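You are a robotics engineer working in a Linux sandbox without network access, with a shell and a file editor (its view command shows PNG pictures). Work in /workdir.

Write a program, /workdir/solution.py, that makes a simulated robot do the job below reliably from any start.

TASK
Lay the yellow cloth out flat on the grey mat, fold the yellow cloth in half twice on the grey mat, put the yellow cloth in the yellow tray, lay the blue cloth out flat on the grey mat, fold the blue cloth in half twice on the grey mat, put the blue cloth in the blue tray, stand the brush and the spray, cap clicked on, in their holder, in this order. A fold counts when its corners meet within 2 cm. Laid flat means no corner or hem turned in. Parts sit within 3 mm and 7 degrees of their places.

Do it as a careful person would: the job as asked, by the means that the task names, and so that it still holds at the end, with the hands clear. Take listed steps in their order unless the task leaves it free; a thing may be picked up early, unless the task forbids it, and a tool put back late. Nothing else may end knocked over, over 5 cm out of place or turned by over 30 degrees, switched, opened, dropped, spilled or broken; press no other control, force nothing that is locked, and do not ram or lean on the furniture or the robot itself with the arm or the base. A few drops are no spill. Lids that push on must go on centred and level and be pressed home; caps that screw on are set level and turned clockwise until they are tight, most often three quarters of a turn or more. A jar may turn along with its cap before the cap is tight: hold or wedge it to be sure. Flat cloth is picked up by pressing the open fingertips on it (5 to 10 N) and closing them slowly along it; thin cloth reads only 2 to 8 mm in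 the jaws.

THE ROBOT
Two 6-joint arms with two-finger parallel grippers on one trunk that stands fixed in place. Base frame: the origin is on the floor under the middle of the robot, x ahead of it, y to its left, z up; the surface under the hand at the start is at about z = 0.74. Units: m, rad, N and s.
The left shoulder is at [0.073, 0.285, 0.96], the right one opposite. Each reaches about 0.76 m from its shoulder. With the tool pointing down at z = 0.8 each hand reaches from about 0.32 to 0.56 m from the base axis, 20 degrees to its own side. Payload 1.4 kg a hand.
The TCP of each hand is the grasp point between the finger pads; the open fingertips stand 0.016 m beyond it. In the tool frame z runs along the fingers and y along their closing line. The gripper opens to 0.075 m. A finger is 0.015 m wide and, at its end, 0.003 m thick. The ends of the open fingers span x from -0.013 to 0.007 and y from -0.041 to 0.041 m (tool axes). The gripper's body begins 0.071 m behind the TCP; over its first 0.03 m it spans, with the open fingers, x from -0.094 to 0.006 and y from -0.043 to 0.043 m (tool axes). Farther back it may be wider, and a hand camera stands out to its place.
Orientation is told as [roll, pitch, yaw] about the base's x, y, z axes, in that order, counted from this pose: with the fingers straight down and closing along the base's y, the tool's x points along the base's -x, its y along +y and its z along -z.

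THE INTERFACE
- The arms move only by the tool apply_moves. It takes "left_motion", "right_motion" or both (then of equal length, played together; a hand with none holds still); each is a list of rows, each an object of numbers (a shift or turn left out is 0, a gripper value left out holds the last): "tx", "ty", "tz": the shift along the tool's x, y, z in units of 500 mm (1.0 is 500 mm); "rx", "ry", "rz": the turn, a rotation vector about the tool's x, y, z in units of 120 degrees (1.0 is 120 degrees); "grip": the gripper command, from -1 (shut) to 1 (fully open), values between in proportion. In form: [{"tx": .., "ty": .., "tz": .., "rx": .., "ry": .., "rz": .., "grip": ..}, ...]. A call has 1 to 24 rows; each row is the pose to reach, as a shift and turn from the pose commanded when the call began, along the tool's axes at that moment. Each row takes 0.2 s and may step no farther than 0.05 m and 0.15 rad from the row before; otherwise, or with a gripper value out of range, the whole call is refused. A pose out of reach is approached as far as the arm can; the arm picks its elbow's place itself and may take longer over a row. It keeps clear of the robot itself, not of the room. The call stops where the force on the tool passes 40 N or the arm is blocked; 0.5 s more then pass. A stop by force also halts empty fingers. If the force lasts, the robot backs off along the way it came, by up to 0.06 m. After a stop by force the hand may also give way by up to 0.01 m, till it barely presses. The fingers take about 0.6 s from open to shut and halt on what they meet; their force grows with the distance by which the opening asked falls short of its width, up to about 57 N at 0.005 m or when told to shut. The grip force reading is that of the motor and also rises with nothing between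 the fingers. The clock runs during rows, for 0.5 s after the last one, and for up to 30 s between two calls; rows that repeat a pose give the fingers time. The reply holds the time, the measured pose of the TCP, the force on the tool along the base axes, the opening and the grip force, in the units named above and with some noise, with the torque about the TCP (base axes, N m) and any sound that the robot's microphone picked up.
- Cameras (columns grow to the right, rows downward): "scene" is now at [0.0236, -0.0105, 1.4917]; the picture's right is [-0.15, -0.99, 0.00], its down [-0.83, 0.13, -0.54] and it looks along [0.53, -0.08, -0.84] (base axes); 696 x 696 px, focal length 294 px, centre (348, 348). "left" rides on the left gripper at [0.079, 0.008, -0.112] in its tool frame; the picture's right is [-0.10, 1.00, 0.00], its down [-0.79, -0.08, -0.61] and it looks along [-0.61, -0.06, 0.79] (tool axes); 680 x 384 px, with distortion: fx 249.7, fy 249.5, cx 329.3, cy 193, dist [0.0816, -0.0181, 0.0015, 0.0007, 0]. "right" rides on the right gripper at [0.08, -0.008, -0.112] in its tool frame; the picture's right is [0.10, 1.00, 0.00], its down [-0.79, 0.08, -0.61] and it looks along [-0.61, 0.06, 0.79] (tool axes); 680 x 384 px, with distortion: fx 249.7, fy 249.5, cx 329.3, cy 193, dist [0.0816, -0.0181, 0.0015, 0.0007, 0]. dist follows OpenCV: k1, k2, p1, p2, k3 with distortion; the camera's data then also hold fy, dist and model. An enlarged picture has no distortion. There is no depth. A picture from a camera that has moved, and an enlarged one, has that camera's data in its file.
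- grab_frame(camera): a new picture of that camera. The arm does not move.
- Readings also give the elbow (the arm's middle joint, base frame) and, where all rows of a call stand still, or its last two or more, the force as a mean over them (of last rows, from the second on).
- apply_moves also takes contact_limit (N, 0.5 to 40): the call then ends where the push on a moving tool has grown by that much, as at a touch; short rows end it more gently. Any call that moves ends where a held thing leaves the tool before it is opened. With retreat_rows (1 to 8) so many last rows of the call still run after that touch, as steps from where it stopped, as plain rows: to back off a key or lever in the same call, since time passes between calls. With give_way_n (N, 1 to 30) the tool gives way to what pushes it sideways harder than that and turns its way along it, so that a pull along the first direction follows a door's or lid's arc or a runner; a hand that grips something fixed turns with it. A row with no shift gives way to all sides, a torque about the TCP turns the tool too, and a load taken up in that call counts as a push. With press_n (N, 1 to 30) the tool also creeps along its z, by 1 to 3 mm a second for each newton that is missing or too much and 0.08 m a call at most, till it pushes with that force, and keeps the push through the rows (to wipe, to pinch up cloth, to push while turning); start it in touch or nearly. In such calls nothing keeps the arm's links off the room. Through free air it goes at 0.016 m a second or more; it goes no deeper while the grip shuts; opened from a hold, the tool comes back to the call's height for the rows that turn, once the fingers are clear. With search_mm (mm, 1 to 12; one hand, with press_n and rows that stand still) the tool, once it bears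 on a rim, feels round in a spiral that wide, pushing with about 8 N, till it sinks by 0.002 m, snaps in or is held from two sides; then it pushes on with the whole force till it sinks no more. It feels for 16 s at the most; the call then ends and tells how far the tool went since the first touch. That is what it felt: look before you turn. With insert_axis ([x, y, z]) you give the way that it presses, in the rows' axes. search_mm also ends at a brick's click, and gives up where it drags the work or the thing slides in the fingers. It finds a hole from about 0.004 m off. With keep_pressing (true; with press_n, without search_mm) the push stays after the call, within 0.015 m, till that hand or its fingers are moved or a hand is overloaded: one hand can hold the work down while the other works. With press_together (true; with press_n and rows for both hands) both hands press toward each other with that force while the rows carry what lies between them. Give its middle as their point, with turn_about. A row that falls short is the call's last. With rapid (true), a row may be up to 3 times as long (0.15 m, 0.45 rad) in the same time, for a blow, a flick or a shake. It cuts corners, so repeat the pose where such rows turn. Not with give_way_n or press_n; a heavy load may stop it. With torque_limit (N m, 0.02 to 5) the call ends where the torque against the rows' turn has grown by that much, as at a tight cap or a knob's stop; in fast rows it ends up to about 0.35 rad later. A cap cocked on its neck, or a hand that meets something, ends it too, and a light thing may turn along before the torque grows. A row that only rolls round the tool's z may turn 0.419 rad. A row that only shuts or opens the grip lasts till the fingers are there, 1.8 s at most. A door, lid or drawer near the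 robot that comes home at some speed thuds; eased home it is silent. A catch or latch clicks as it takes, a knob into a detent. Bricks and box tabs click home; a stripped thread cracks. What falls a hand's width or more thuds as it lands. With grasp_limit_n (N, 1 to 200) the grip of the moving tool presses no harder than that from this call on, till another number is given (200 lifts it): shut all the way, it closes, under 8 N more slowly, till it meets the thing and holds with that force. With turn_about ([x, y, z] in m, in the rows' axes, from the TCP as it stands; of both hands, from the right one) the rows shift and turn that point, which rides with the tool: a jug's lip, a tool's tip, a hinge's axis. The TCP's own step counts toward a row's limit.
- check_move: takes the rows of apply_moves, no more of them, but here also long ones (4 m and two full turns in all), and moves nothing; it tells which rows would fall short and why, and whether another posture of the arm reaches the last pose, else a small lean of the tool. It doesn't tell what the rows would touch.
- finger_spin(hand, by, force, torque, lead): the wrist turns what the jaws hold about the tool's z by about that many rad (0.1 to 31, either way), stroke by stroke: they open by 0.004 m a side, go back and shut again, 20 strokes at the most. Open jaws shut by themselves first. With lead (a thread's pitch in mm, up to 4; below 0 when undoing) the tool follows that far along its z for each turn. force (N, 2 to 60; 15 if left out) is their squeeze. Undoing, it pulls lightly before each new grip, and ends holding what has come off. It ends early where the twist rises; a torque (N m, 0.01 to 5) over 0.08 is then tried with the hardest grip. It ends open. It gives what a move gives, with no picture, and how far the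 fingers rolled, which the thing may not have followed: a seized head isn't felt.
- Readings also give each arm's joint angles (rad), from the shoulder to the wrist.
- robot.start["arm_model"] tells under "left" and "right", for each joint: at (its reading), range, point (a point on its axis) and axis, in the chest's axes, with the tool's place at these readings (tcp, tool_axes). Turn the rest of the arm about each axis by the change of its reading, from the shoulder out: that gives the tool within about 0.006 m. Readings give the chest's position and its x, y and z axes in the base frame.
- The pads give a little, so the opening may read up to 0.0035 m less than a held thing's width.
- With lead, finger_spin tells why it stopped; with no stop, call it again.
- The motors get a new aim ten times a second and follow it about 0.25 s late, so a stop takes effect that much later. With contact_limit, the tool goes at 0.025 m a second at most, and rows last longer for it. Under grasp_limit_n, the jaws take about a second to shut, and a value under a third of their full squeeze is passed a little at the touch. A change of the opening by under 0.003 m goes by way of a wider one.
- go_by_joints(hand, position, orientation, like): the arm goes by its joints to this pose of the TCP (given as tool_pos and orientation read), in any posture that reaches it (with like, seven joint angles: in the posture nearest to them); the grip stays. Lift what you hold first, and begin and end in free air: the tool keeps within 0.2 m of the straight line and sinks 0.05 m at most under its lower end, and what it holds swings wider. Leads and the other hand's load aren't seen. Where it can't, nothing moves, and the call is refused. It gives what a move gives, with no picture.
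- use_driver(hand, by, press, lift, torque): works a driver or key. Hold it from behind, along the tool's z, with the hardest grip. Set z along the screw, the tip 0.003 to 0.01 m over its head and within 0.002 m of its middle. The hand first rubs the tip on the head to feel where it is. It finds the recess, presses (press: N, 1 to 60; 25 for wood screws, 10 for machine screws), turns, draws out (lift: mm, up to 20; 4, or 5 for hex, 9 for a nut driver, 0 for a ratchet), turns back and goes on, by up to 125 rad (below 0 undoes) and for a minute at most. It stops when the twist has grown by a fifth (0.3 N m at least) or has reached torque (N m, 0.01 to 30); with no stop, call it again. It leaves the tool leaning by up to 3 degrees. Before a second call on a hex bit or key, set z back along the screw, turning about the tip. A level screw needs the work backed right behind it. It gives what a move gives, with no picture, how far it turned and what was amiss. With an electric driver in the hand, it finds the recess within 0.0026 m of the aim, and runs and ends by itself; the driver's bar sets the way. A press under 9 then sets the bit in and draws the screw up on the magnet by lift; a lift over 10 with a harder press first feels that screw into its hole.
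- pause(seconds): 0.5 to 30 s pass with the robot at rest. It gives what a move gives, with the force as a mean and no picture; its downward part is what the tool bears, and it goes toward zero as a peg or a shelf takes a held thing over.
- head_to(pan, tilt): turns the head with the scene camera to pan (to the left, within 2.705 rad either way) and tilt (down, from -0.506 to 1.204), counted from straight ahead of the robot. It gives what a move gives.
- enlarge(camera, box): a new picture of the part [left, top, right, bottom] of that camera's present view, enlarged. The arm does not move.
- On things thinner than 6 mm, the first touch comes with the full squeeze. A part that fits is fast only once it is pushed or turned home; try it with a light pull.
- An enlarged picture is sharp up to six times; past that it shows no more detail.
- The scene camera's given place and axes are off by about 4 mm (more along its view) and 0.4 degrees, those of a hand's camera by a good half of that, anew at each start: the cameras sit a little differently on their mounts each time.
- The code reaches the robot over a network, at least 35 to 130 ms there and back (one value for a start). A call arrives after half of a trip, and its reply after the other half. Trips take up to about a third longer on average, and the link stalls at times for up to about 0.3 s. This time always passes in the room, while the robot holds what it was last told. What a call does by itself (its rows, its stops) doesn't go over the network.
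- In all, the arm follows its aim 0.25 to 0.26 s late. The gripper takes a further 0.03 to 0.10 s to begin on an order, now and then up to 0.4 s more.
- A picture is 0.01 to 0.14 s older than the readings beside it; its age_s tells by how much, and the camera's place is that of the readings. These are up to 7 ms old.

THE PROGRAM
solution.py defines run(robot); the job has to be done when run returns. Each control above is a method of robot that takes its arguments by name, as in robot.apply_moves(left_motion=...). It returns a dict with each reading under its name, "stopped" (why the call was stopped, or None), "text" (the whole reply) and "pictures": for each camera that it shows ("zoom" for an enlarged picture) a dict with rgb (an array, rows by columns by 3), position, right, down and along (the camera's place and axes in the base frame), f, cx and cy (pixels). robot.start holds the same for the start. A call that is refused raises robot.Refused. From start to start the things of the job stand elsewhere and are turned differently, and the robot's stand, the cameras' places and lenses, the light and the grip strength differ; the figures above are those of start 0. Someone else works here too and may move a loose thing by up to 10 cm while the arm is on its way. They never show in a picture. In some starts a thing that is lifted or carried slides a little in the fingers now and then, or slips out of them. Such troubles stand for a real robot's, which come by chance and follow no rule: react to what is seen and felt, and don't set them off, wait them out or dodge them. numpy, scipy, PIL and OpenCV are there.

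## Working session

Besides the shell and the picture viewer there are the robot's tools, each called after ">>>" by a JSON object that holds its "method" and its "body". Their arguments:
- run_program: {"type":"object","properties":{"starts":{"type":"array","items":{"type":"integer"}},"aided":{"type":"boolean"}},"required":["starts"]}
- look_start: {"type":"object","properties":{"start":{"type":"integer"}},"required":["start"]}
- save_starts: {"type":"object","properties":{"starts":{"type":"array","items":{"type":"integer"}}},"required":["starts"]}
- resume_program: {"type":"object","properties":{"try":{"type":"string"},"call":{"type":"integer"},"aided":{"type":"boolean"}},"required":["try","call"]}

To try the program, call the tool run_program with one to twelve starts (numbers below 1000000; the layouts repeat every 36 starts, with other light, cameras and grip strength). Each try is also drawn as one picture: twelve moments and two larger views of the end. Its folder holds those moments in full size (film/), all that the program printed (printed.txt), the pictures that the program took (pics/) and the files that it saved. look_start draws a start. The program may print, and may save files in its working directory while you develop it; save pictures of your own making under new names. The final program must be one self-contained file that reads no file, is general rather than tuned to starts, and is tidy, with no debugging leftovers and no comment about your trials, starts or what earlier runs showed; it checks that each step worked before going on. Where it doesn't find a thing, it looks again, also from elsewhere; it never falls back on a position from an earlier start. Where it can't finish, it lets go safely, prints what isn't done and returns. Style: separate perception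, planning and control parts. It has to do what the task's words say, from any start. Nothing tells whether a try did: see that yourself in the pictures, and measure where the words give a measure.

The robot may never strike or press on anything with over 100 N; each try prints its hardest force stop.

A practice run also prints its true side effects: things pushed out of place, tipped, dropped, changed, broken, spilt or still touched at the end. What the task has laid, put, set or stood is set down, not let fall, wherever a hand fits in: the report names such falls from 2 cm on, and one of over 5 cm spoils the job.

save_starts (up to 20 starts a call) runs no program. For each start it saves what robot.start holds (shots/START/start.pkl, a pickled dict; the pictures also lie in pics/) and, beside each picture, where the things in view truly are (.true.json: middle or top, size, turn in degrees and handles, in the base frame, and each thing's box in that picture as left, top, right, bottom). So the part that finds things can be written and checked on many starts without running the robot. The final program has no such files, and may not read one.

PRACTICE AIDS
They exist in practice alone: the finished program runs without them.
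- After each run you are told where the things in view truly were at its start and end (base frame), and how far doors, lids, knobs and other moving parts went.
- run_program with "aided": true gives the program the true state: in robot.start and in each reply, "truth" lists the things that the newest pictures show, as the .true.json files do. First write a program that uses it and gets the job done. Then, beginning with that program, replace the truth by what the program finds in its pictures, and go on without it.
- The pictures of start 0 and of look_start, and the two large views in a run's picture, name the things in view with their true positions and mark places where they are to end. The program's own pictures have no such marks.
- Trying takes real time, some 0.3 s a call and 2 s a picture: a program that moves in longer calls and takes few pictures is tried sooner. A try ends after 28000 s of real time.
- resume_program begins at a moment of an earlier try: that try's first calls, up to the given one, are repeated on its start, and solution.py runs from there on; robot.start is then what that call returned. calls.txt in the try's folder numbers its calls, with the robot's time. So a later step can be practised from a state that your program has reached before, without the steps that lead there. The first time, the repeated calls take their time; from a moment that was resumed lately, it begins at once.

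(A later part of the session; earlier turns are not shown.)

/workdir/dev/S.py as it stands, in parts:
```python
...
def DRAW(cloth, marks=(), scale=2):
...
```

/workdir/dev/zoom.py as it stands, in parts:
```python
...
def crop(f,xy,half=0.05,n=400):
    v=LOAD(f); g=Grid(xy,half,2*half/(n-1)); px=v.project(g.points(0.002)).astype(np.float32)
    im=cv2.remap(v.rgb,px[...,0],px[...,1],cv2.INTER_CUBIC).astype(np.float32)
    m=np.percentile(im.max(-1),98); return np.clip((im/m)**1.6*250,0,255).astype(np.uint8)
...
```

View /tmp/a.png

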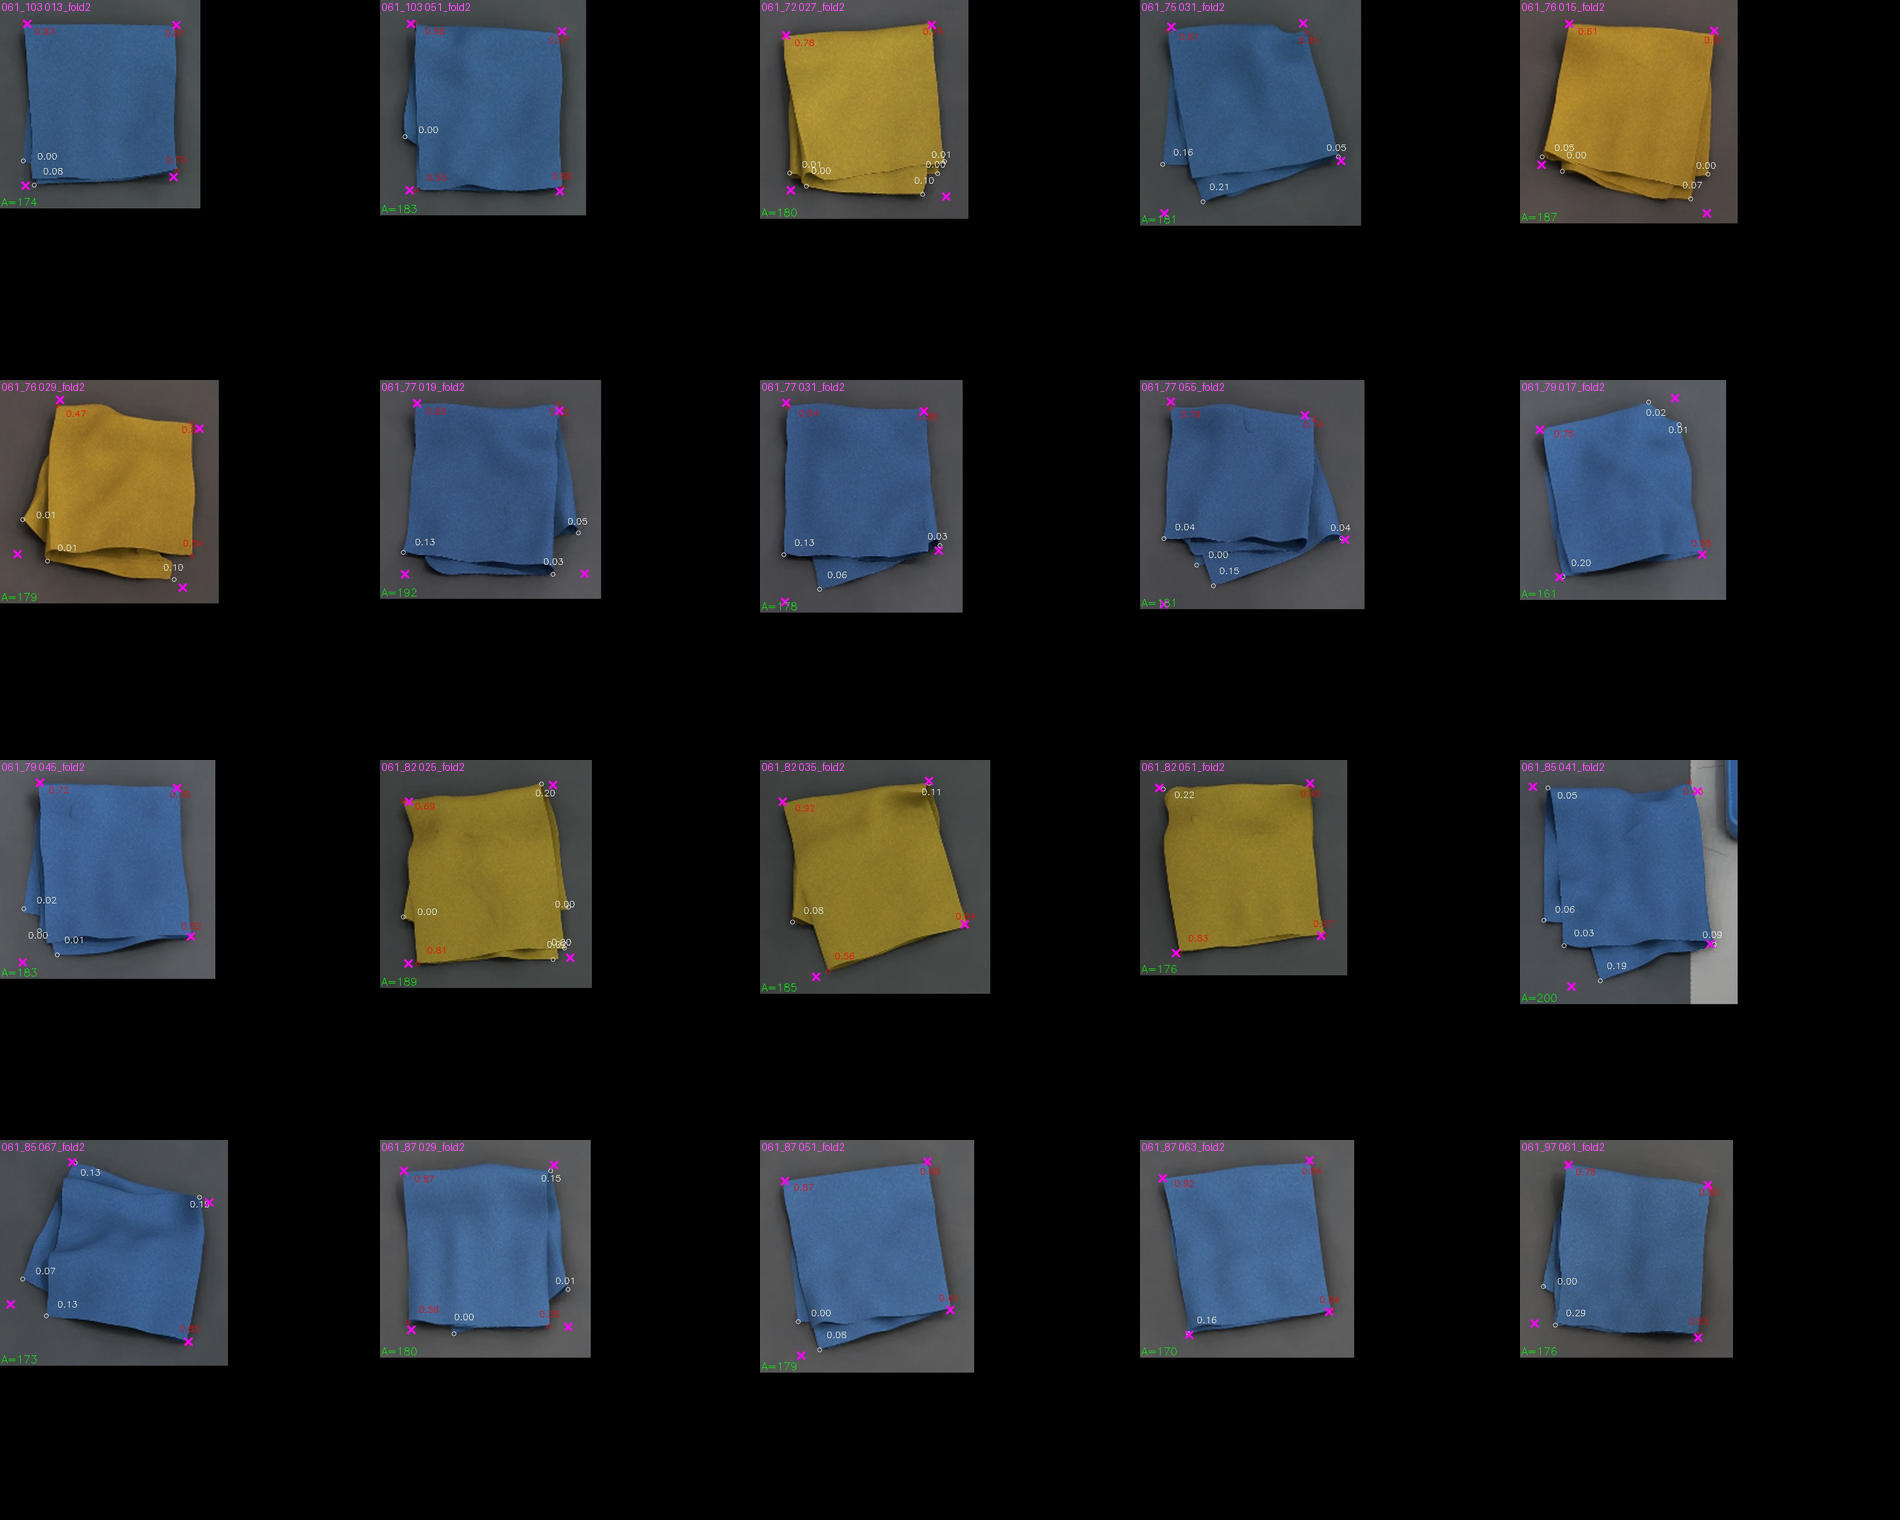

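```bash
cd /workdir; ls dev
```

```text
S.py
__pycache__
body.py
cal0.py
cal1.py
cal2.py
cal3.py
corners.py
dbg.py
dry.py
e1.py
e10.py
e11.py
e12.py
e13.py
e14.py
e15.py
e16.py
e17.py
e18.py
e19.py
e2.py
e20.py
e20_rub.py
e21.py
e22.py
e23.py
e24.py
e25.py
e26.py
e27.py
e28.py
e29.py
e3.py
e30.py
e31.py
e32.py
e33.py
e4.py
e5.py
e6.py
e7.py
e8.py
e9.py
ed.py
f2.py
fake.py
fake2.py
heaps.py
hist.py
last.sh
lib0.py
meet.py
meet2.py
mo.py
mont.py
notch.py
p1.py
pk2jpg.py
prof.py
raw.py
rooms.py
seq.py
seq2.py
shade.py
t1.py
t_depth.py
t_feas.py
t_hems.py
t_items.py
t_pairs.py
t_plan.py
t_plan_items.py
t_ring.py
t_ring2.py
t_stag.py
t_stowed.py
t_stowed2.py
t_tr2.py
t_trail.py
t_unhook.py
tips.py
trans.py
tray.py
two.py
widths.py
wp.py
xlib.py
zoom.py
```

```bash
cd /workdir; cat dev/dbg.py dev/e32.py dev/e33.py dev/e31.py
```

```text
import pickle as _pk, time as _time, os as _os
np.set_printoptions(precision=4, suppress=True, linewidth=200)
_T0 = _time.time()
def DBG(*a):
    with open('log.txt', 'a') as f: print(*a, file=f)
_N = [0]
def SAVE(name, obj):
    _N[0] += 1
    if isinstance(obj, np.ndarray):
        cv2.imwrite(f'd{_N[0]:03d}_{name}.jpg', obj[..., ::-1] if obj.ndim == 3 else obj, [1, 92])
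    else:
        d = {k: ((v.p, v.R) if isinstance(v, Pose) else v) for k, v in obj.__dict__.items()}
        _pk.dump(d, open(f'd{_N[0]:03d}_{name}.pk', 'wb'))
def LOAD(f):
    v = View.__new__(View); d = _pk.load(open(f, 'rb'))
    v.__dict__.update({k: (Pose(*x) if isinstance(x, tuple) else x) for k, x in d.items()}); return v
_call = Motion.call
_CALLS = [0]
def _logged(self, name, **k):
    t0 = self.reply['time_s']; r = _call(self, name, **k); _CALLS[0] += 1
    n = len(k.get('left_motion', k.get('right_motion', [])))
    with open('texts.txt', 'a') as f: print(f'#{_CALLS[0]} {name} rows={n} dt={r.get("time_s", t0) - t0:.1f}', ' | '.join(l for l in r['text'].split('\n') if not any(w in l for w in ('elbow', 'chest', 'torque:', 'head pan', 'orientation'))) if name == 'apply_moves' else '', file=f)
    cut = r.get('stopped') or next((key + ' ' + str(r[key]) for key in r if 'out of reach' in key), None)
    extra = [l for l in r['text'].split('\n') if ('sound' in l or 'leant' in l or 'heard' in l)]
    if cut or extra: DBG('   !', _CALLS[0], name, cut, extra)
    if 'truth' in r: self.truth = {**getattr(self, 'truth', {}), **{t['name']: t for t in r['truth']}}
    return r
Motion.call = _logged
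def NOW(m): return f"[#{_CALLS[0]} t={m.reply['time_s']} real={_time.time()-_T0:.0f}]"
def DRAW(cloth, marks=(), scale=2):
    im = cv2.resize(cloth.top, None, fx=scale, fy=scale, interpolation=cv2.INTER_CUBIC)
    P = lambda p: tuple(int(v) for v in np.round((cloth.grid.pixel(p) + 0.5) * scale - 0.5))
    for c in cloth.corners:
        col = (255, 0, 0) if c.quality > 0.3 else (255, 255, 255)
        cv2.circle(im, P(c.place), 4, col, 1)
        cv2.putText(im, f'{c.quality:.2f}', P(c.place + 0.012 * c.inward), 0, 0.5, col, 1)
    for p in marks: cv2.drawMarker(im, P(p), (255, 0, 255), 1, 12, 2)
    cv2.putText(im, f'A={cloth.area*1e4:.0f}', (2, im.shape[0] - 5), 0, 0.6, (0, 255, 0), 1)
    n = max(im.shape[:2] + (330 * scale,)); out = np.zeros((n, n, 3), np.uint8); out[:im.shape[0], :im.shape[1]] = im
    return out
def STATE(m, hs=('right',)):
    def tipz(h): p = m.pose(h); return round(((p.tip[2] - TABLE) - 0.005 * abs(p.R[2, 0])) * 1e3, 1)
    return ' | '.join(f"{h[0]} {m.pose(h).tip[:2].round(3)} z={tipz(h)} tilt={np.degrees(m.pose(h).R[2,1]):.1f} w={m.width(h)*1e3:.1f} g={m.reply[h+'_gripper_force']:.0f} F={m.force(h).round(0)}" for h in hs) + f" t={m.reply['time_s']} #{_CALLS[0]}"
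_NAMES = {'brush': 'dust brush', 'spray': 'screen spray', 'cap': 'spray cap'}
def TRUTH(hand, b):
    T = getattr(hand.motion, 'truth', {}); t = T.get(_NAMES[b.kind.name])
    if not t or 'grey mat' not in T: return (b.foot - [0, 0, TABLE]).round(4).tolist()
    c = np.array(t['centre']) + np.r_[hand.room.mat.middle - T['grey mat']['top'][:2], 0]
    return f"err{((b.foot + b.axis * t['size'][2] / 2 - c) * 1e3).round(1).tolist()} tilt{t.get('tilt')}"
def SIGHT(hand, view, body, seen, tag='sight'):
    im = view.rgb.copy()
    for b, col in ((body, (0, 255, 0)), (seen, (255, 0, 255))):
        for p in view.project(silhouette(b.kind, b.foot, b.axis, view.pose.p)) if b else (): cv2.circle(im, tuple(np.round(np.clip(p, -9, 999)).astype(int).tolist()), 2, col, -1)
    SAVE(f'{tag}_{body.kind.name}', im); SAVE(f'{tag}_{body.kind.name}', view)
    DBG(' ', tag, body.kind.name, 'expected', TRUTH(hand, body), 'seen', seen and (((seen.foot - body.foot) * 1e3).round(1).tolist(), TRUTH(hand, seen), round(float(likeness(view, item_mask(view, body.kind.colour), body.kind, seen.foot, seen.axis)), 2)))

PHOTOS = {'keep': (), 'air': False}
def SNAP(hands, hs, label):
    if label not in PHOTOS['keep']: return
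    ims = []
    for h in hs:
        im = cv2.resize(hands.cameras.enlarged(h, [235, 75, 435, 188]).rgb, (400, 226), interpolation=cv2.INTER_AREA); im = np.clip(im.astype(np.float32) ** 0.8 * 3.3, 0, 255).astype(np.uint8)
        cv2.putText(im, f'{h[0]} {label} w={hands.motion.width(h)*1e3:.1f}', (3, 216), 0, 0.55, (255, 0, 255), 2); ims.append(im)
    SAVE('snap_' + label, np.vstack(ims))
def AIR(hands):
    if PHOTOS['air']: SAVE('air', hands.cameras.scene([hands.motion.pose(h).tip[:2] for h in HANDS], 0.05, 0.10).rgb)
def SEEN(job, name):
    cl, q = job.cloth, job.quad
    if cl is None: DBG('SEEN', name, None); return
    SAVE(name, cl.view); SAVE(name, DRAW(cl, q.corners))
    tips = [round(max((c.square for c in cl.corners if norm(c.place - k) < 0.016), default=0.0), 1) for k in q.corners]
    DBG('SEEN', job.colour, name, f'd{_N[0]:03d} A={cl.area*1e4:.0f} len', (q.lengths * 1e3).round().astype(int).tolist(), 'cgap', (q.corner_gaps * 1e3).round().astype(int).tolist(), 'hgap', int(q.hem_gaps.max() * 1e3), 'tips', tips, 'over', round(overhang(job.room.mat, cl.outline) * 1e3), NOW(job.hands.motion))
def RESUMED(robot):
    """Motion, cameras and room at a resumed moment, with the start's calibration cached."""
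    no = int(_os.getcwd().split('start')[-1].split('_')[0]); m = Motion(robot); c = Cameras(m); f = f'/workdir/cal/{no}.pk'
    if m.reply['time_s'] > 1:
        for h in HANDS: m.adrift[h] = True; m.resume_command(h)
    if _os.path.exists(f) and m.reply['time_s'] > 1:
        d = _pk.load(open(f, 'rb')); c.head = d['head']; c.correction = Pose(*d['corr']); mat = Square(*d['mat'])
        for h in HANDS: m.arms[h].errors = d[h]
        m.move({h: [parking_pose(h)] for h in HANDS})
        m.call('head_to', pan=c.head[0], tilt=c.head[1]); c.whole('scene')
    else:
        mat = set_up(m, c); d = dict(head=c.head, corr=(c.correction.p, c.correction.R), mat=(mat.middle, mat.yaw), **{h: m.arms[h].errors for h in HANDS})
        _pk.dump(d, open('cal.pk', 'wb'))
    DBG(_os.getcwd(), mat, NOW(m))
    return m, c, Room(m.arms, mat)
def FILM(hands, label, hs=HANDS, box=(170, 0, 510, 192)):
    ims = []
    for h in hs:
        im = cv2.resize(hands.cameras.enlarged(h, box).rgb, (510, 288), interpolation=cv2.INTER_AREA); im = np.clip(im.astype(np.float32) ** 0.8 * 3.3, 0, 255).astype(np.uint8)[::-1, ::-1].copy()
        cv2.putText(im, f'{h[0]} {label} z={(hands.motion.pose(h).tip[2]-TABLE)*1e3:.0f} w={hands.motion.width(h)*1e3:.1f}', (3, 280), 0, 0.6, (255, 0, 255), 2); ims.append(im)
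    SAVE('film_' + label, np.vstack(ims))
def ZOOM(H, h, label, box=(215, 60, 455, 196), size=(420, 238)):
    im = cv2.resize(H.cameras.enlarged(h, box).rgb, size, interpolation=cv2.INTER_AREA); im = np.clip(im.astype(np.float32) ** 0.8 * 3.3, 0, 255).astype(np.uint8)[::-1, ::-1].copy()
    cv2.putText(im, f'{h[0]} {label} z={(H.motion.pose(h).tip[2]-TABLE)*1e3:.0f} w={H.motion.width(h)*1e3:.1f}', (3, size[1] - 8), 0, 0.55, (255, 0, 255), 2); return im
def SHEET(name, ims, cols=4):
    ims = ims + [ims[0] * 0] * (-len(ims) % cols); SAVE(name, np.vstack([np.hstack(ims[k:k + cols]) for k in range(0, len(ims), cols)]))
def AFTER_DOWN(hand, held, find_place):
    if not PHOTOS.get('after'): return
    h = hand.look_at_held(held); T = getattr(hand.motion, 'truth', {})
    if held.kind is CAP and 'spray cap' in T and 'screen spray' in T: DBG('   TRUE cap-spray', ((np.array(T['spray cap']['centre']) - T['screen spray']['centre']) * 1e3).round(1), T['spray cap'].get('tilt'), T['screen spray'].get('tilt'))

def ARCH(H, h):
    v = H.cameras.enlarged(h, (170, 20, 510, 212)); SAVE('arch', v); SAVE('arch', v.rgb[::-1, ::-1].copy()); DBG(' arch', STATE(H.motion, HANDS))
_K = [0]
def DEV_HOOK(job):
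    _K[0] += 1
    if _K[0] > 3: raise Failed('enough')
def run(robot):
    try:
        m, c, room = RESUMED(robot); no = int(_os.getcwd().split('start')[-1].split('_')[0]); PHOTOS['air'] = True
        job = ClothJob(m, c, room, *(('yellow', 1) if no == 12 else ('blue', -1)))
        if no == 12: job.fresh = False; job.held = 3 * along(np.radians(60))
        else: ItemJob(m, c, room).look()
        job.do()
    except Exception:
        import traceback; DBG(traceback.format_exc())
LIMIT = 900
def CORNER(job, p, inward, label):
    H = job.hands; h = 'right' if job.side < 0 or label == 'open' else 'left'
    for hh, turn in itertools.product((h, 'left' if h == 'right' else 'right'), (0, -0.5, 0.5, -1.0, 1.0)):
        yaw = heading(inward) + turn
        hold = reachable_hold(job.room, hh, at(p + 0.02 * inward, 0.075), yaw, 0.35 * along(yaw))
        if hold and job.room.way_in({hh: hold.pose()}) is not None and H.approach({hh: hold.pose()}, {hh: 0.075}):
            SAVE('corner', ZOOM(H, hh, label, (130, 0, 550, 237), (760, 430))); H.park([hh]); break
def DEV_HOOK(job):
    t = job.hands.motion.reply['time_s']
    if t > LIMIT - 80 * (job.state == LOOSE): raise Failed('time')
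def run(robot):
    try:
        no = int(_os.getcwd().split('start')[-1].split('_')[0]); order = 'blue yellow items' if no % 2 else 'yellow blue items'
        m, c, room = RESUMED(robot); DBG(order); PHOTOS['after'] = True
        jobs = {cc: ClothJob(m, c, room, cc, s) for cc, s in (('yellow', 1), ('blue', -1))}
        for j in jobs.values(): j.find_tray()
        items = ItemJob(m, c, room)
        for what in order.split():
            try:
                if m.reply['time_s'] > LIMIT - 150: break
                if what == 'items':
                    for step in (lambda: items.stand_in_holder(BRUSH), items.put_cap_on, lambda: items.stand_in_holder(SPRAY)):
                        try: step(); DBG('STEP OK', NOW(m))
                        except Failed as e: DBG('FAILED', e)
                else:
                    j = jobs[what]; items.look(); j.do(); DBG('DONE', what, NOW(m))
                    way = unit(max((turned(cc, j.tray.yaw) for cc in SQUARE), key=lambda w: w @ (j.tray.middle - room.mat.place([-0.1, 0]))))
                    CORNER(j, j.tray.middle - 0.075 * way, way, 'stowed')
            except Failed as e: DBG('FAILED', e); break
            except Exception:
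                import traceback; DBG(traceback.format_exc()); Hands(m, c, room).stand_down(); break
    except Exception:
        import traceback; DBG(traceback.format_exc())
# top-only pinch trials on the halved cloth: (opening, force, inset along, inset across, turn)
TRIALS = [((0.030, 4.0, 0.04, 0.035, 0.0), (0.022, 4.0, 0.035, 0.03, 0.0)),
          ((0.030, 4.0, 0.04, 0.09, 0.0), (0.036, 4.0, 0.04, 0.085, 0.0))]
BOX = (170, 20, 510, 212)
def DEV_HOOK(job): pass
def run(robot):
    try:
        m, c, room = RESUMED(robot); ims = []
        job = ClothJob(m, c, room, 'yellow', 1); job.look(); H = job.hands; q = job.quad
        k = q.facing(-along(np.radians(60))); a, b = np.roll(q.corners, -k, 0)[:2]; inward = left_of(unit(b - a))
        ends = dict(zip(HANDS, sorted([(a, b), (b, a)], key=lambda e: -e[0][1])))
        for trial in TRIALS:
            opts = {}
            for h, (op, force, ia, ic, turn) in zip(HANDS, trial):
                e, o = ends[h]; place = e + ia * unit(o - e) + ic * inward
                opts[h] = sorted(((abs(p.lean - 0.1), p) for half in (0, np.pi) for p, in leaning_pinches(room, h, [place], heading(o - e) + turn + half, opening=op)), key=lambda x: x[0])
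            P = pair_of_pinches(room, opts)[1]; DBG(P)
            H.approach({h: p.pose(0.04) for h, p in P.items()}, {h: p.opening for h, p in P.items()})
            leads = H.land({h: p.pose(0.002) for h, p in P.items()}, trial[0][1])
            H.stroke(P, leads, 0.002, np.linspace(1, 0, 7)[1:]); H.squeeze(P); DBG(STATE(m, P))
            ims += [ZOOM(H, h, 'closed', BOX) for h in HANDS]
            H.carry([{h: room.raised(h, p.pose(0), 0.075 * UP) for h, p in P.items()}], 0.12)
            ims += [ZOOM(H, h, 'up', (90, 0, 590, 282)) for h in HANDS]
            ims.append(cv2.resize(c.scene(q.corners, 0.02).rgb[150:545], (420, 238), interpolation=cv2.INTER_AREA))
            H.carry([{h: p.pose(0.008) for h, p in P.items()}], 0.12)
            H.stroke(P, H.land({h: p.pose(0.002) for h, p in P.items()}, 4.0), 0.002, np.linspace(0, 1, 6)[1:])
            H.park(P, 0.05)
        SHEET('steps', ims, 5); job.look()
    except Exception:
        import traceback; DBG(traceback.format_exc())
```

```bash
cd /workdir; ls runs/*/d*_fold2.jpg | sed 's/_start.*//' | sort | uniq -c; grep -l "classic\|arc" dev/e*.py; head -c 600 dev/e1[0-9].py | head -150
```

```text
      2 runs/015
      2 runs/016
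      1 runs/019
      4 runs/021
     13 runs/024
     10 runs/033
      1 runs/034
     10 runs/048
     10 runs/049
      1 runs/050
      1 runs/053
      8 runs/054
     20 runs/061
dev/e2.py
dev/e7.py
dev/e8.py
dev/e9.py
==> dev/e10.py <==
def run(robot):
    try:
        m = Motion(robot); c = Cameras(m); mat = set_up(m, c); room = Room(m.arms, mat); DBG(mat, NOW(m)); c.whole('scene')
        room.things['blue tray'] = rim_balls(find_tray(c.scene(mat.place([[-0.24, -0.08], [0.25, -0.47]])), 'blue'))
        a = m.lead('left'); m.adrift['left'] = True; m.resume_command('left'); DBG('resume', m.adrift, a.p, m.lead('left').p, NOW(m))
        job = ItemJob(m, c, room); job.ATTEMPTS = 2
        for step in (lambda: job.stand_in_holder(BRUSH), job.put_cap_on, lambda: job.stand_in_holder(SPRAY)):
            try: step(); DBG('STEP OK'
==> dev/e11.py <==
def run(robot):
    m = Motion(robot); m.move({h: [parking_pose(h)] for h in HANDS}); rec = []
    for pl in ([0.45, 0.2], [0.33, 0.17]):
        P = {h: Pose(at([pl[0], SIDE[h] * pl[1]], 0.14), tool_axes(0, 0.3)) for h in HANDS}; m.travel({h: [p] for h, p in P.items()})
        q0 = {h: m.arms[h].joints(P[h]) for h in HANDS}
        def go(tag, ds):
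            m.play({h: [(m.arms[h].chain(q0[h] + d * Arm.LAG * np.array([1, 1, -1, 1, 1, 1]))[0], 0.075) for d in ds] for h in HANDS})
            for h in HANDS: rec.append((tag, h, ds[-1], (m.arms[h].joints(m.reading(h)) - q0[h]) * np.array([1, 
==> dev/e12.py <==
LIMIT = 400
def DEV_HOOK(job):
    t = job.hands.motion.reply['time_s']
    if job.state == LOOSE and t > LIMIT - 110 and job.cloth.area > 0.058 and job.last[:4] != 'fold': job.state = FLAT; DBG('FORCED flat')
    if job.state == LOOSE and job.last == 'fold1' and job.cloth.area < 0.036 and job.quad.hem_gaps.max() < 0.012: job.state = HALVED; DBG('FORCED halved')
    if job.state == LOOSE and job.last == 'fold2': job.state = QUARTERED; DBG('FORCED quartered')
    if t > LIMIT - 50 * (job.state == LOOSE): raise Failed('time')
    PHOTOS['keep'] = {LOOSE: ('top', 'spread'), FLAT: (), HALVED: ('la
==> dev/e13.py <==
def DEV_HOOK(job): pass
def filmed_fold(self, plan, floor):
    held = self.pinch(plan.pinches, floor, rows=10)
    if held:
        FILM(self, 'closed')
        self.carry(plan.way[:2], 0.11); FILM(self, 'lifted')
        self.carry(plan.way[2:4], 0.11); FILM(self, 'start'); PHOTOS['air'] = True; AIR(self)
        for k in range(4, len(plan.way) - 1):
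            self.carry(plan.way[k:k + 1], 0.11); FILM(self, f's{k}')
        self.motion.settle(plan.way[-2], reach=0.004, turn=0.05, tries=1)
        self.motion.grip(dict.fromkeys(plan.pinches, 0.018)); FILM(self, 'open')
        self.motion.m
==> dev/e14.py <==
def run(robot):
    m, c, room = RESUMED(robot)

==> dev/e15.py <==
def DEV_HOOK(job): pass
def zoom(H, h, label, box=(270, 95, 400, 168)):
    im = cv2.resize(H.cameras.enlarged(h, box).rgb, (390, 219), interpolation=cv2.INTER_AREA); im = np.clip(im.astype(np.float32) ** 0.8 * 3.3, 0, 255).astype(np.uint8)[::-1, ::-1].copy()
    cv2.putText(im, f'{h[0]} {label} w={H.motion.width(h)*1e3:.1f}', (3, 212), 0, 0.5, (255, 0, 255), 1); return im
def run(robot):
    try:
        m, c, room = RESUMED(robot)
        job = ClothJob(m, c, room, 'yellow', 1); job.look(); H = job.hands; q = job.quad
        DBG(m.truth['yellow cloth'], q.corners)
        k = q.facing(np.ar
==> dev/e16.py <==
def DEV_HOOK(job): pass
def zoom(H, h, label, box=(215, 60, 455, 196)):
    im = cv2.resize(H.cameras.enlarged(h, box).rgb, (480, 272), interpolation=cv2.INTER_AREA); im = np.clip(im.astype(np.float32) ** 0.8 * 3.3, 0, 255).astype(np.uint8)[::-1, ::-1].copy()
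    cv2.putText(im, f'{h[0]} {label} w={H.motion.width(h)*1e3:.1f}', (3, 264), 0, 0.6, (255, 0, 255), 2); return im
def run(robot):
    global STAGGER
    try:
        m, c, room = RESUMED(robot)
        job = ClothJob(m, c, room, 'yellow', 1); job.look(); H = job.hands; q = job.quad
        FOLD_OPENINGS[0] = 0.05
        k = q.facing(np
==> dev/e17.py <==
def DEV_HOOK(job): pass
def run(robot):
    try:
        m, c, room = RESUMED(robot)
        job = ClothJob(m, c, room, 'yellow', 1); job.look(); H = job.hands; q = job.quad
        k = int(q.corner_gaps.argmax()); corner, inward = q.corners[k], q.inward(k); DBG(corner, inward)
        h = 'left'; p = Pinch(corner + 0.04 * inward, heading(inward) - np.pi / 2, 0.1, 0.0); u = np.r_[inward, 0.0]
        H.approach({h: p.pose(0.04)}, {h: 0.0})
        leads = H.land({h: p.pose(0.001)}, 6); ims = [ZOOM(H, h, 'landed')]; arm = m.arms[h]; last = 0
        for d in (0.012, 0.024, 0.036, 0.048, 0.024, 
==> dev/e18.py <==
LIMIT = 420
LANES = {0: ('yellow', 23), 2: ('yellow', 23), 5: ('yellow', 18), 6: ('yellow', 28), 9: ('yellow', 18), 12: ('yellow', 28), 15: ('blue', 23),
         1: ('blue', 18), 4: ('blue', 23), 24: ('blue', 28), 10: ('blue', 23), 7: ('blue', 18)}
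_START = [0]
def DEV_HOOK(job):
    t = job.hands.motion.reply['time_s'] - _START[0]
    if job.state == LOOSE and t > LIMIT - 110 and job.cloth.area > 0.058 and job.last[:4] != 'fold': job.state = FLAT; DBG('FORCED flat')
    if job.state == LOOSE and job.last == 'fold1' and job.cloth.area < 0.036 and job.quad.hem_gaps.max() < 0.012: job.state = H
==> dev/e19.py <==
LIMIT = 400
# colour, unhook, spread roll, small sweep, fold variant
LANES = {10: ('blue', (0.09, 0.06), 0.1, 0, 'A'), 15: ('blue', (0.14, 0.16), 0.0, 0, 'A'), 3: ('blue', (0.09, 0.06), 0.1, 1, 'C'), 19: ('blue', (0.14, 0.16), 0.1, 0, 'C'),
         25: ('blue', (0.06, 0.05), 0.0, 1, 'A'), 7: ('blue', (0.09, 0.06), 0.1, 1, 'C'),
         0: ('yellow', (0.09, 0.06), 0.1, 0, 'B'), 2: ('yellow', (0.09, 0.06), 0.1, 0, 'A'), 5: ('yellow', (0.09, 0.06), 0.0, 0, 'A'), 6: ('yellow', (0.09, 0.06), 0.1, 1, 'C'),
         9: ('yellow', (0.09, 0.06), 0.0, 0, 'C'), 12: ('yellow', (0.09, 0.06), 0.0, 1, 'B')
```

```bash
cd /workdir; cat > dev/mc.py <<'E'
"""mc.py cols width crop files... -> /tmp/a.png : top-left square crop of each (for DRAW pictures)"""
import sys
from PIL import Image,ImageDraw
cols,w,c=map(int,sys.argv[1:4]); ims=[]
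for f in sys.argv[4:]:
    i=Image.open(f).convert('RGB').crop((0,0,c,c)).resize((w,w),Image.LANCZOS); p=f.split('/'); ImageDraw.Draw(i).text((2,1),p[-2].replace('start','')+' '+p[-1][1:-4],fill=(255,80,255)); ims.append(i)
W=Image.new('RGB',(w*min(cols,len(ims)),w*((len(ims)+cols-1)//cols)))
for k,i in enumerate(ims): W.paste(i,(k%cols*w,k//cols*w))
W.save('/tmp/a.png')
E
python3 dev/mc.py 8 210 460 runs/048_*/d*_fold2.jpg runs/049_*/d*_fold2.jpg runs/05[034]_*/d*_fold2.jpg
```

```text
(no output)
```

View /tmp/a.png

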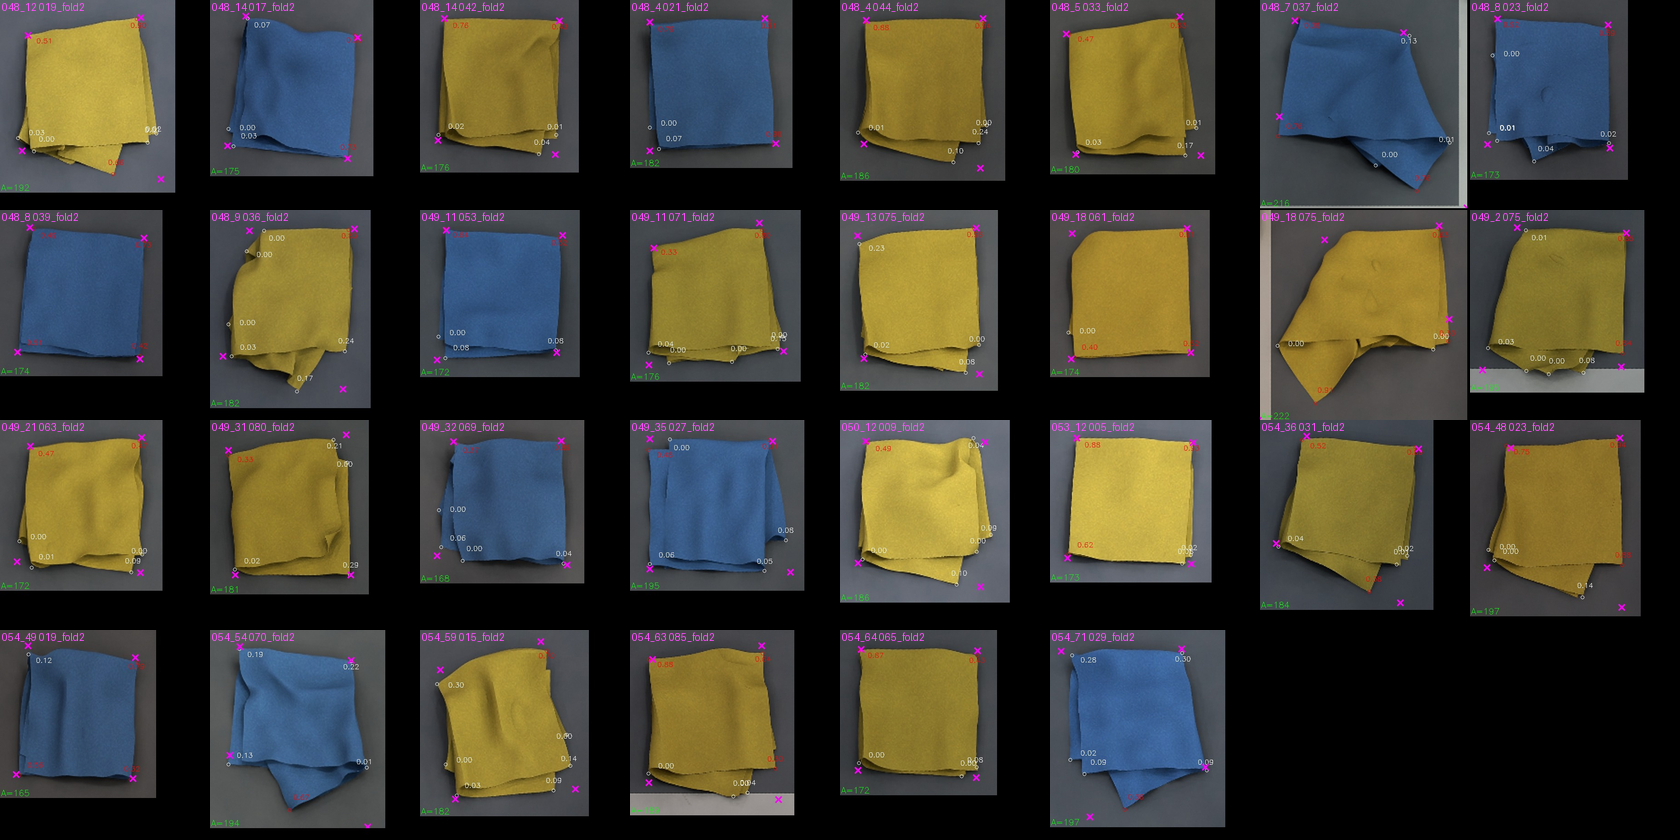

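```bash
cd /workdir; tail -n +5 dev/e16.py | cut -c1-260; echo ------; cat dev/e28.py | cut -c1-260; echo ------; cat dev/e27.py | cut -c1-260 | head -40; echo -----; head -12 dev/e29.py dev/e30.py dev/e26.py dev/e25.py| cut -c1-220; cat dev/e24.py | cut -c1-260
```

```text
def run(robot):
    global STAGGER
    try:
        m, c, room = RESUMED(robot)
        job = ClothJob(m, c, room, 'yellow', 1); job.look(); H = job.hands; q = job.quad
        FOLD_OPENINGS[0] = 0.05
        k = q.facing(np.array([0.0, 1.0])); ends = q.midpoints[[k, k - 2]]
        pair = fold_pinches(room, ends, 0)
        plan = next(filter(None, (plan_fold(room, pair[1], room.mat.place([x, -0.01]), along(0.0)) for x in (0.02, 0.0, 0.04, -0.02))))
        job.last = 'fold1'; H.fold(plan, 0.001); job.look(); DBG('CALL', _CALLS[0]); q = job.quad
        k = q.facing(np.array([-1.0, 0.0])); a, b = q.corners[k], q.corners[(k + 1) % 4]; inward = left_of(unit(b - a))
        for h, share, force, opening in (('left', 0.25, 6, 0.05), ('right', 0.75, 14, 0.05), ('left', 0.3, 22, 0.05), ('right', 0.7, 10, 0.075)):
            p = Pinch(a + share * (b - a) + 0.025 * inward, heading(inward), 0.15, opening); pinches = {h: p}
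            H.approach({h: p.pose(0.04)}, {h: opening})
            leads = H.land({h: p.pose(0.002)}, force); H.close(pinches, leads, 0.002, 10); DBG(' closed', STATE(m, [h]))
            ims = [zoom(H, h, f'F{force} o{opening*1e3:.0f}')]
            H.carry([{h: p.pose(0.04)}], 0.1); ims.append(zoom(H, h, 'lifted'))
            ims.append(cv2.resize(c.scene(p.place, 0.07, 0.03).rgb, (272, 272), interpolation=cv2.INTER_AREA))
            leads = H.land({h: p.pose(0.002)}, 4.0)
            m.play({h: [(H.pressed_pose(h, p.pose(0.002), leads[h]).moved(0.001 * (j % 2) * np.r_[along(p.yaw), 0.0]), opening * (j + 1) / 8) for j in range(8)]}, persist=True)
            m.move({h: [p.pose(0.03)]}); ims.append(zoom(H, h, 'released'))
            SAVE('test', np.hstack(ims)); H.park([h], 0.03)
        job.look()
    except Exception:
        import traceback; DBG(traceback.format_exc())
------
V = dict(opening=0.074, force=7.0)
BOX = (170, 20, 510, 212)
def fold(self, plan, hem_hand=None):
    P = {h: replace(p, opening=V['opening']) for h, p in plan.pinches.items()}; m = self.motion
    if not self.reach(P): return False
    ims = []
    leads = self.land({h: p.pose(0.001) for h, p in P.items()}, V['force'])
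    ims.append(ZOOM(self, hem_hand, 'landed', BOX))
    self.stroke(P, leads, 0.001, np.linspace(1, 0.6, 7)[1:]); DBG(STATE(m, P))
    ims.append(ZOOM(self, hem_hand, '0.6', BOX))
    self.stroke(P, leads, 0.001, np.linspace(0.6, 0.3, 6)[1:]); DBG(STATE(m, P))
    ims.append(ZOOM(self, hem_hand, '0.3', BOX))
    up = {h: p.pose(0.014) for h, p in P.items()}
    m.move(by_hand([up]), speed=0.1, persist=True)
    ims.append(ZOOM(self, hem_hand, 'up', BOX))
    m.grip(dict.fromkeys(P, 0.0)); self.squeeze(P); DBG(STATE(m, P))
    ims.append(ZOOM(self, hem_hand, 'closed', BOX))
    self.carry([{h: p.pose(0.055) for h, p in P.items()}], 0.11)
    ims.append(ZOOM(self, hem_hand, 'lifted', BOX))
    SHEET('steps', ims, 3)
    return True
ClothHands.fold = fold
def DEV_HOOK(job): pass
def run(robot):
    try:
        m, c, room = RESUMED(robot)
        job = ClothJob(m, c, room, 'yellow', 1); job.look(); job.spine = along(np.radians(60)); job.state = HALVED
        job.quarter()
    except Exception:
        import traceback; DBG(traceback.format_exc())
------
LIMIT = 700
ORDER = {27: 'items yellow blue', 18: 'items blue yellow', 11: 'items blue yellow', 28: 'items yellow blue', 31: 'items blue yellow', 5: 'blue yellow items', 35: 'blue yellow items', 13: 'blue yellow items'}
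def CORNER(job, p, inward, label):
    H = job.hands; h = 'right' if job.side < 0 or label == 'open' else 'left'
    for hh, turn in itertools.product((h, 'left' if h == 'right' else 'right'), (0, -0.5, 0.5, -1.0, 1.0)):
        yaw = heading(inward) + turn
        hold = reachable_hold(job.room, hh, at(p + 0.02 * inward, 0.075), yaw, 0.35 * along(yaw))
        if hold and job.room.way_in({hh: hold.pose()}) is not None and H.approach({hh: hold.pose()}, {hh: 0.075}):
            SAVE('corner', ZOOM(H, hh, label, (130, 0, 550, 237), (760, 430))); H.park([hh]); break
def DEV_HOOK(job):
    t = job.hands.motion.reply['time_s']
    if t > LIMIT - 60 * (job.state == LOOSE): raise Failed('time')
def run(robot):
    try:
        no = int(_os.getcwd().split('start')[-1].split('_')[0]); order = ORDER.get(no % 36, 'yellow blue items')
        m, c, room = RESUMED(robot); DBG(order); PHOTOS['after'] = True
        jobs = {cc: ClothJob(m, c, room, cc, s) for cc, s in (('yellow', 1), ('blue', -1))}
        for j in jobs.values(): j.find_tray()
        items = ItemJob(m, c, room); items.ATTEMPTS = 4
        for what in order.split():
            try:
                if m.reply['time_s'] > LIMIT - 130: break
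                if what == 'items':
                    for step in (lambda: items.stand_in_holder(BRUSH), items.put_cap_on, lambda: items.stand_in_holder(SPRAY)):
                        try: step(); DBG('STEP OK', NOW(m))
                        except Failed as e: DBG('FAILED', e)
                else:
                    j = jobs[what]; items.look(); j.do(); DBG('DONE', what, NOW(m))
                    way = unit(max((turned(cc, j.tray.yaw) for cc in SQUARE), key=lambda w: w @ (j.tray.middle - room.mat.place([-0.1, 0]))))
                    CORNER(j, j.tray.middle - 0.075 * way, way, 'stowed')
            except Failed as e: DBG('FAILED', e)
            except Exception:
                import traceback; DBG(traceback.format_exc()); Hands(m, c, room).stand_down()
    except Exception:
        import traceback; DBG(traceback.format_exc())
-----
==> dev/e29.py <==
def DEV_HOOK(job): pass
def PEEK(job, p, yaw, lean, z, back, h='right'):
    H = job.hands; hold = reachable_hold(job.room, h, at(p + back * along(yaw), z), yaw, lean * along(yaw))
    DBG('peek', hold)
    if hold and H.approach({h: hold.pose()}, {h: 0.075}):
        v = H.cameras.close_up(h, [at(p + 0.05 * c, zz) for c in SQUARE for zz in (0, 0.03)]); SAVE('peek', v.rgb[::-1, ::-1].copy()); H.park([h])
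def run(robot):
    try:
        m, c, room = RESUMED(robot)
        job = ClothJob(m, c, room, 'blue', -1); items = ItemJob(m, c, room); items.look(); job.look(); DBG('READY', NOW(m))
        p = job.tray.middle + [-0.088, -0.07]
        SAVE('zoom', c.scene(p, 0.07).rgb)

==> dev/e30.py <==
def DEV_HOOK(job): pass
def run(robot):
    try:
        m, c, room = RESUMED(robot)
        job = ClothJob(m, c, room, 'blue', -1); items = ItemJob(m, c, room); items.look(); job.look(); H = job.hands
        p = job.tray.middle + [-0.088, -0.07]; ims = []
        hold = reachable_hold(room, 'left', at([0.50, -0.05], 0.06), -1.4, 0.65 * along(-1.4)); H.approach({'left': hold.pose()}, {'left': 0.075})
        def shot(label):
            v = c.close_up('left', [at(p + 0.09 * k, zz) for k in SQUARE for zz in (0, 0.1)]); im = cv2.resize(v.rgb[::-1, ::-1], (520, 294), interpolation=cv2.INTER_AREA)
            im = np.clip(im.astype(np.float32) ** 0.8 * 3.3, 0, 255).astype(np.uint8); cv2.putText(im, label, (3, 20), 0, 0.6, (255, 0, 255), 2); ims.append(im)
        plan = plan_unhook(room, job.cloth, job.tray); P = plan.pinches['right']; DBG(P, p)
        shot('before'); H.reach(plan.pinches); H.pinch(plan.pinches); shot('pinched')

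==> dev/e26.py <==
def fold(self, plan, hem_hand=None):
    P = plan.pinches; sh = 'left' if hem_hand == 'right' else 'right'; m = self.motion
    if not self.reach(P): return False
    ims = []
    self.PINCHING = V['fs']; self.pinch({sh: P[sh]})
    ims.append(ZOOM(self, hem_hand, 'spine closed', (170, 20, 510, 212)))
    m.move({sh: [P[sh].pose(V['lift']).moved(np.r_[V['in'] * along(P[sh].yaw), 0])]}, speed=0.1, persist=True)
    ims.append(ZOOM(self, hem_hand, 'spine lifted', (170, 20, 510, 212)))
    self.PINCHING = V['fh']; self.pinch({hem_hand: P[hem_hand]})
    ims.append(ZOOM(self, hem_hand, 'closed', (170, 20, 510, 212)))
    self.carry([{h: p.pose(0.045) for h, p in P.items()}], 0.11)
    ims.append(ZOOM(self, hem_hand, 'lifted', (170, 20, 510, 212)))

==> dev/e25.py <==
SPINE = {12: 60}
def CORNER(job):
    """look from above and a low close look at the open corner"""
    H = job.hands; q = job.quad; k = int(np.argmin(q.corners @ (job.spine + job.crease))); p = q.corners[k]; h = 'right' if job.side > 0 else 'left'
    for yaw in (heading(q.inward(k)), heading(q.inward(k)) - 0.4 * job.side):
        hold = reachable_hold(job.room, h, at(p + 0.015 * q.inward(k), 0.05), yaw, 0.45 * along(yaw))
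        if hold and H.approach({h: hold.pose()}, {h: 0.07}):
            SAVE('corner', ZOOM(H, h, 'corner', (150, 0, 530, 215), (760, 430))); break
def DEV_HOOK(job): pass
def run(robot):
    try:
        no = int(_os.getcwd().split('start')[-1].split('_')[0])
LIMIT = 520
LANES = {5: ('blue items', None, 0.042), 35: ('blue items', None, 0.056), 18: ('items yellow blue', None, 0.042), 21: ('items yellow blue', None, 0.056),
         32: ('items blue yellow', None, 0.042), 16: ('items yellow blue', None, 0.056), 11: ('items blue yellow', None, 0.056), 28: ('items yellow blue', None, 0.042),
         2: ('items yellow', 'brush', 0.056), 13: ('items yellow', 'spray', 0.042), 27: ('items yellow', 'cap', 0.042), 31: ('items yellow', 'brush', 0.056)}
_LIM = [LIMIT]
def DEV_HOOK(job):
    t = job.hands.motion.reply['time_s']; L = _LIM[0]
    if job.state == LOOSE and t > L - 110 and job.cloth.area > 0.058 and job.last[:4] != 'fold': job.state = FLAT; DBG('FORCED flat')
    if t > L - 40 * (job.state == LOOSE): raise Failed('time')
    PHOTOS['keep'] = {LOOSE: (), FLAT: (), HALVED: ('closed', 'down'), QUARTERED: ()}[job.state]
def KNOCK(job, kind):
    body, = job.find(kind); H = job.hand
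    plan = plan_transfer(job.room, body, Seat(body.foot.copy(), 0.0, 0.03)); held = H.take(body, plan)
    if held:
        p = H.pose(); H.move(p.moved(0.015 * UP), Pose(p.p + [-0.02, 0, 0.015], p.R @ rot([0, 0.75, 0])), speed=0.1); H.motion.grip({ITEM_HAND: 0.06}); H.motion.call('pause', seconds=1.0)
    H.park([ITEM_HAND], 0.07); DBG('KNOCKED', kind.name, NOW(H.motion))
def run(robot):
    global DOUBLE_OPENING
    try:
        no = int(_os.getcwd().split('start')[-1].split('_')[0]); order, knock, DOUBLE_OPENING = LANES[no]
        m, c, room = RESUMED(robot); DBG(LANES[no]); PHOTOS['after'] = True
        jobs = {cc: ClothJob(m, c, room, cc, s) for cc, s in (('yellow', 1), ('blue', -1))}
        for j in jobs.values(): j.find_tray()
        items = ItemJob(m, c, room); items.ATTEMPTS = 3
        for what in order.split():
            _LIM[0] = LIMIT - 150 * (what != 'items' and order.endswith('items'))
            try:
                if what == 'items':
                    if knock: KNOCK(items, {k.name: k for k in (BRUSH, SPRAY, CAP)}[knock])
                    for step in (lambda: items.stand_in_holder(BRUSH), items.put_cap_on, lambda: items.stand_in_holder(SPRAY)):
                        try: step(); DBG('STEP OK', NOW(m))
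                        except Failed as e: DBG('FAILED', e)
                elif m.reply['time_s'] < LIMIT - 130:
                    items.look(); jobs[what].do(); DBG('DONE', what, NOW(m))
            except Failed as e: DBG('FAILED', e)
            except Exception:
                import traceback; DBG(traceback.format_exc()); Hands(m, c, room).stand_down()
    except Exception:
        import traceback; DBG(traceback.format_exc())
```

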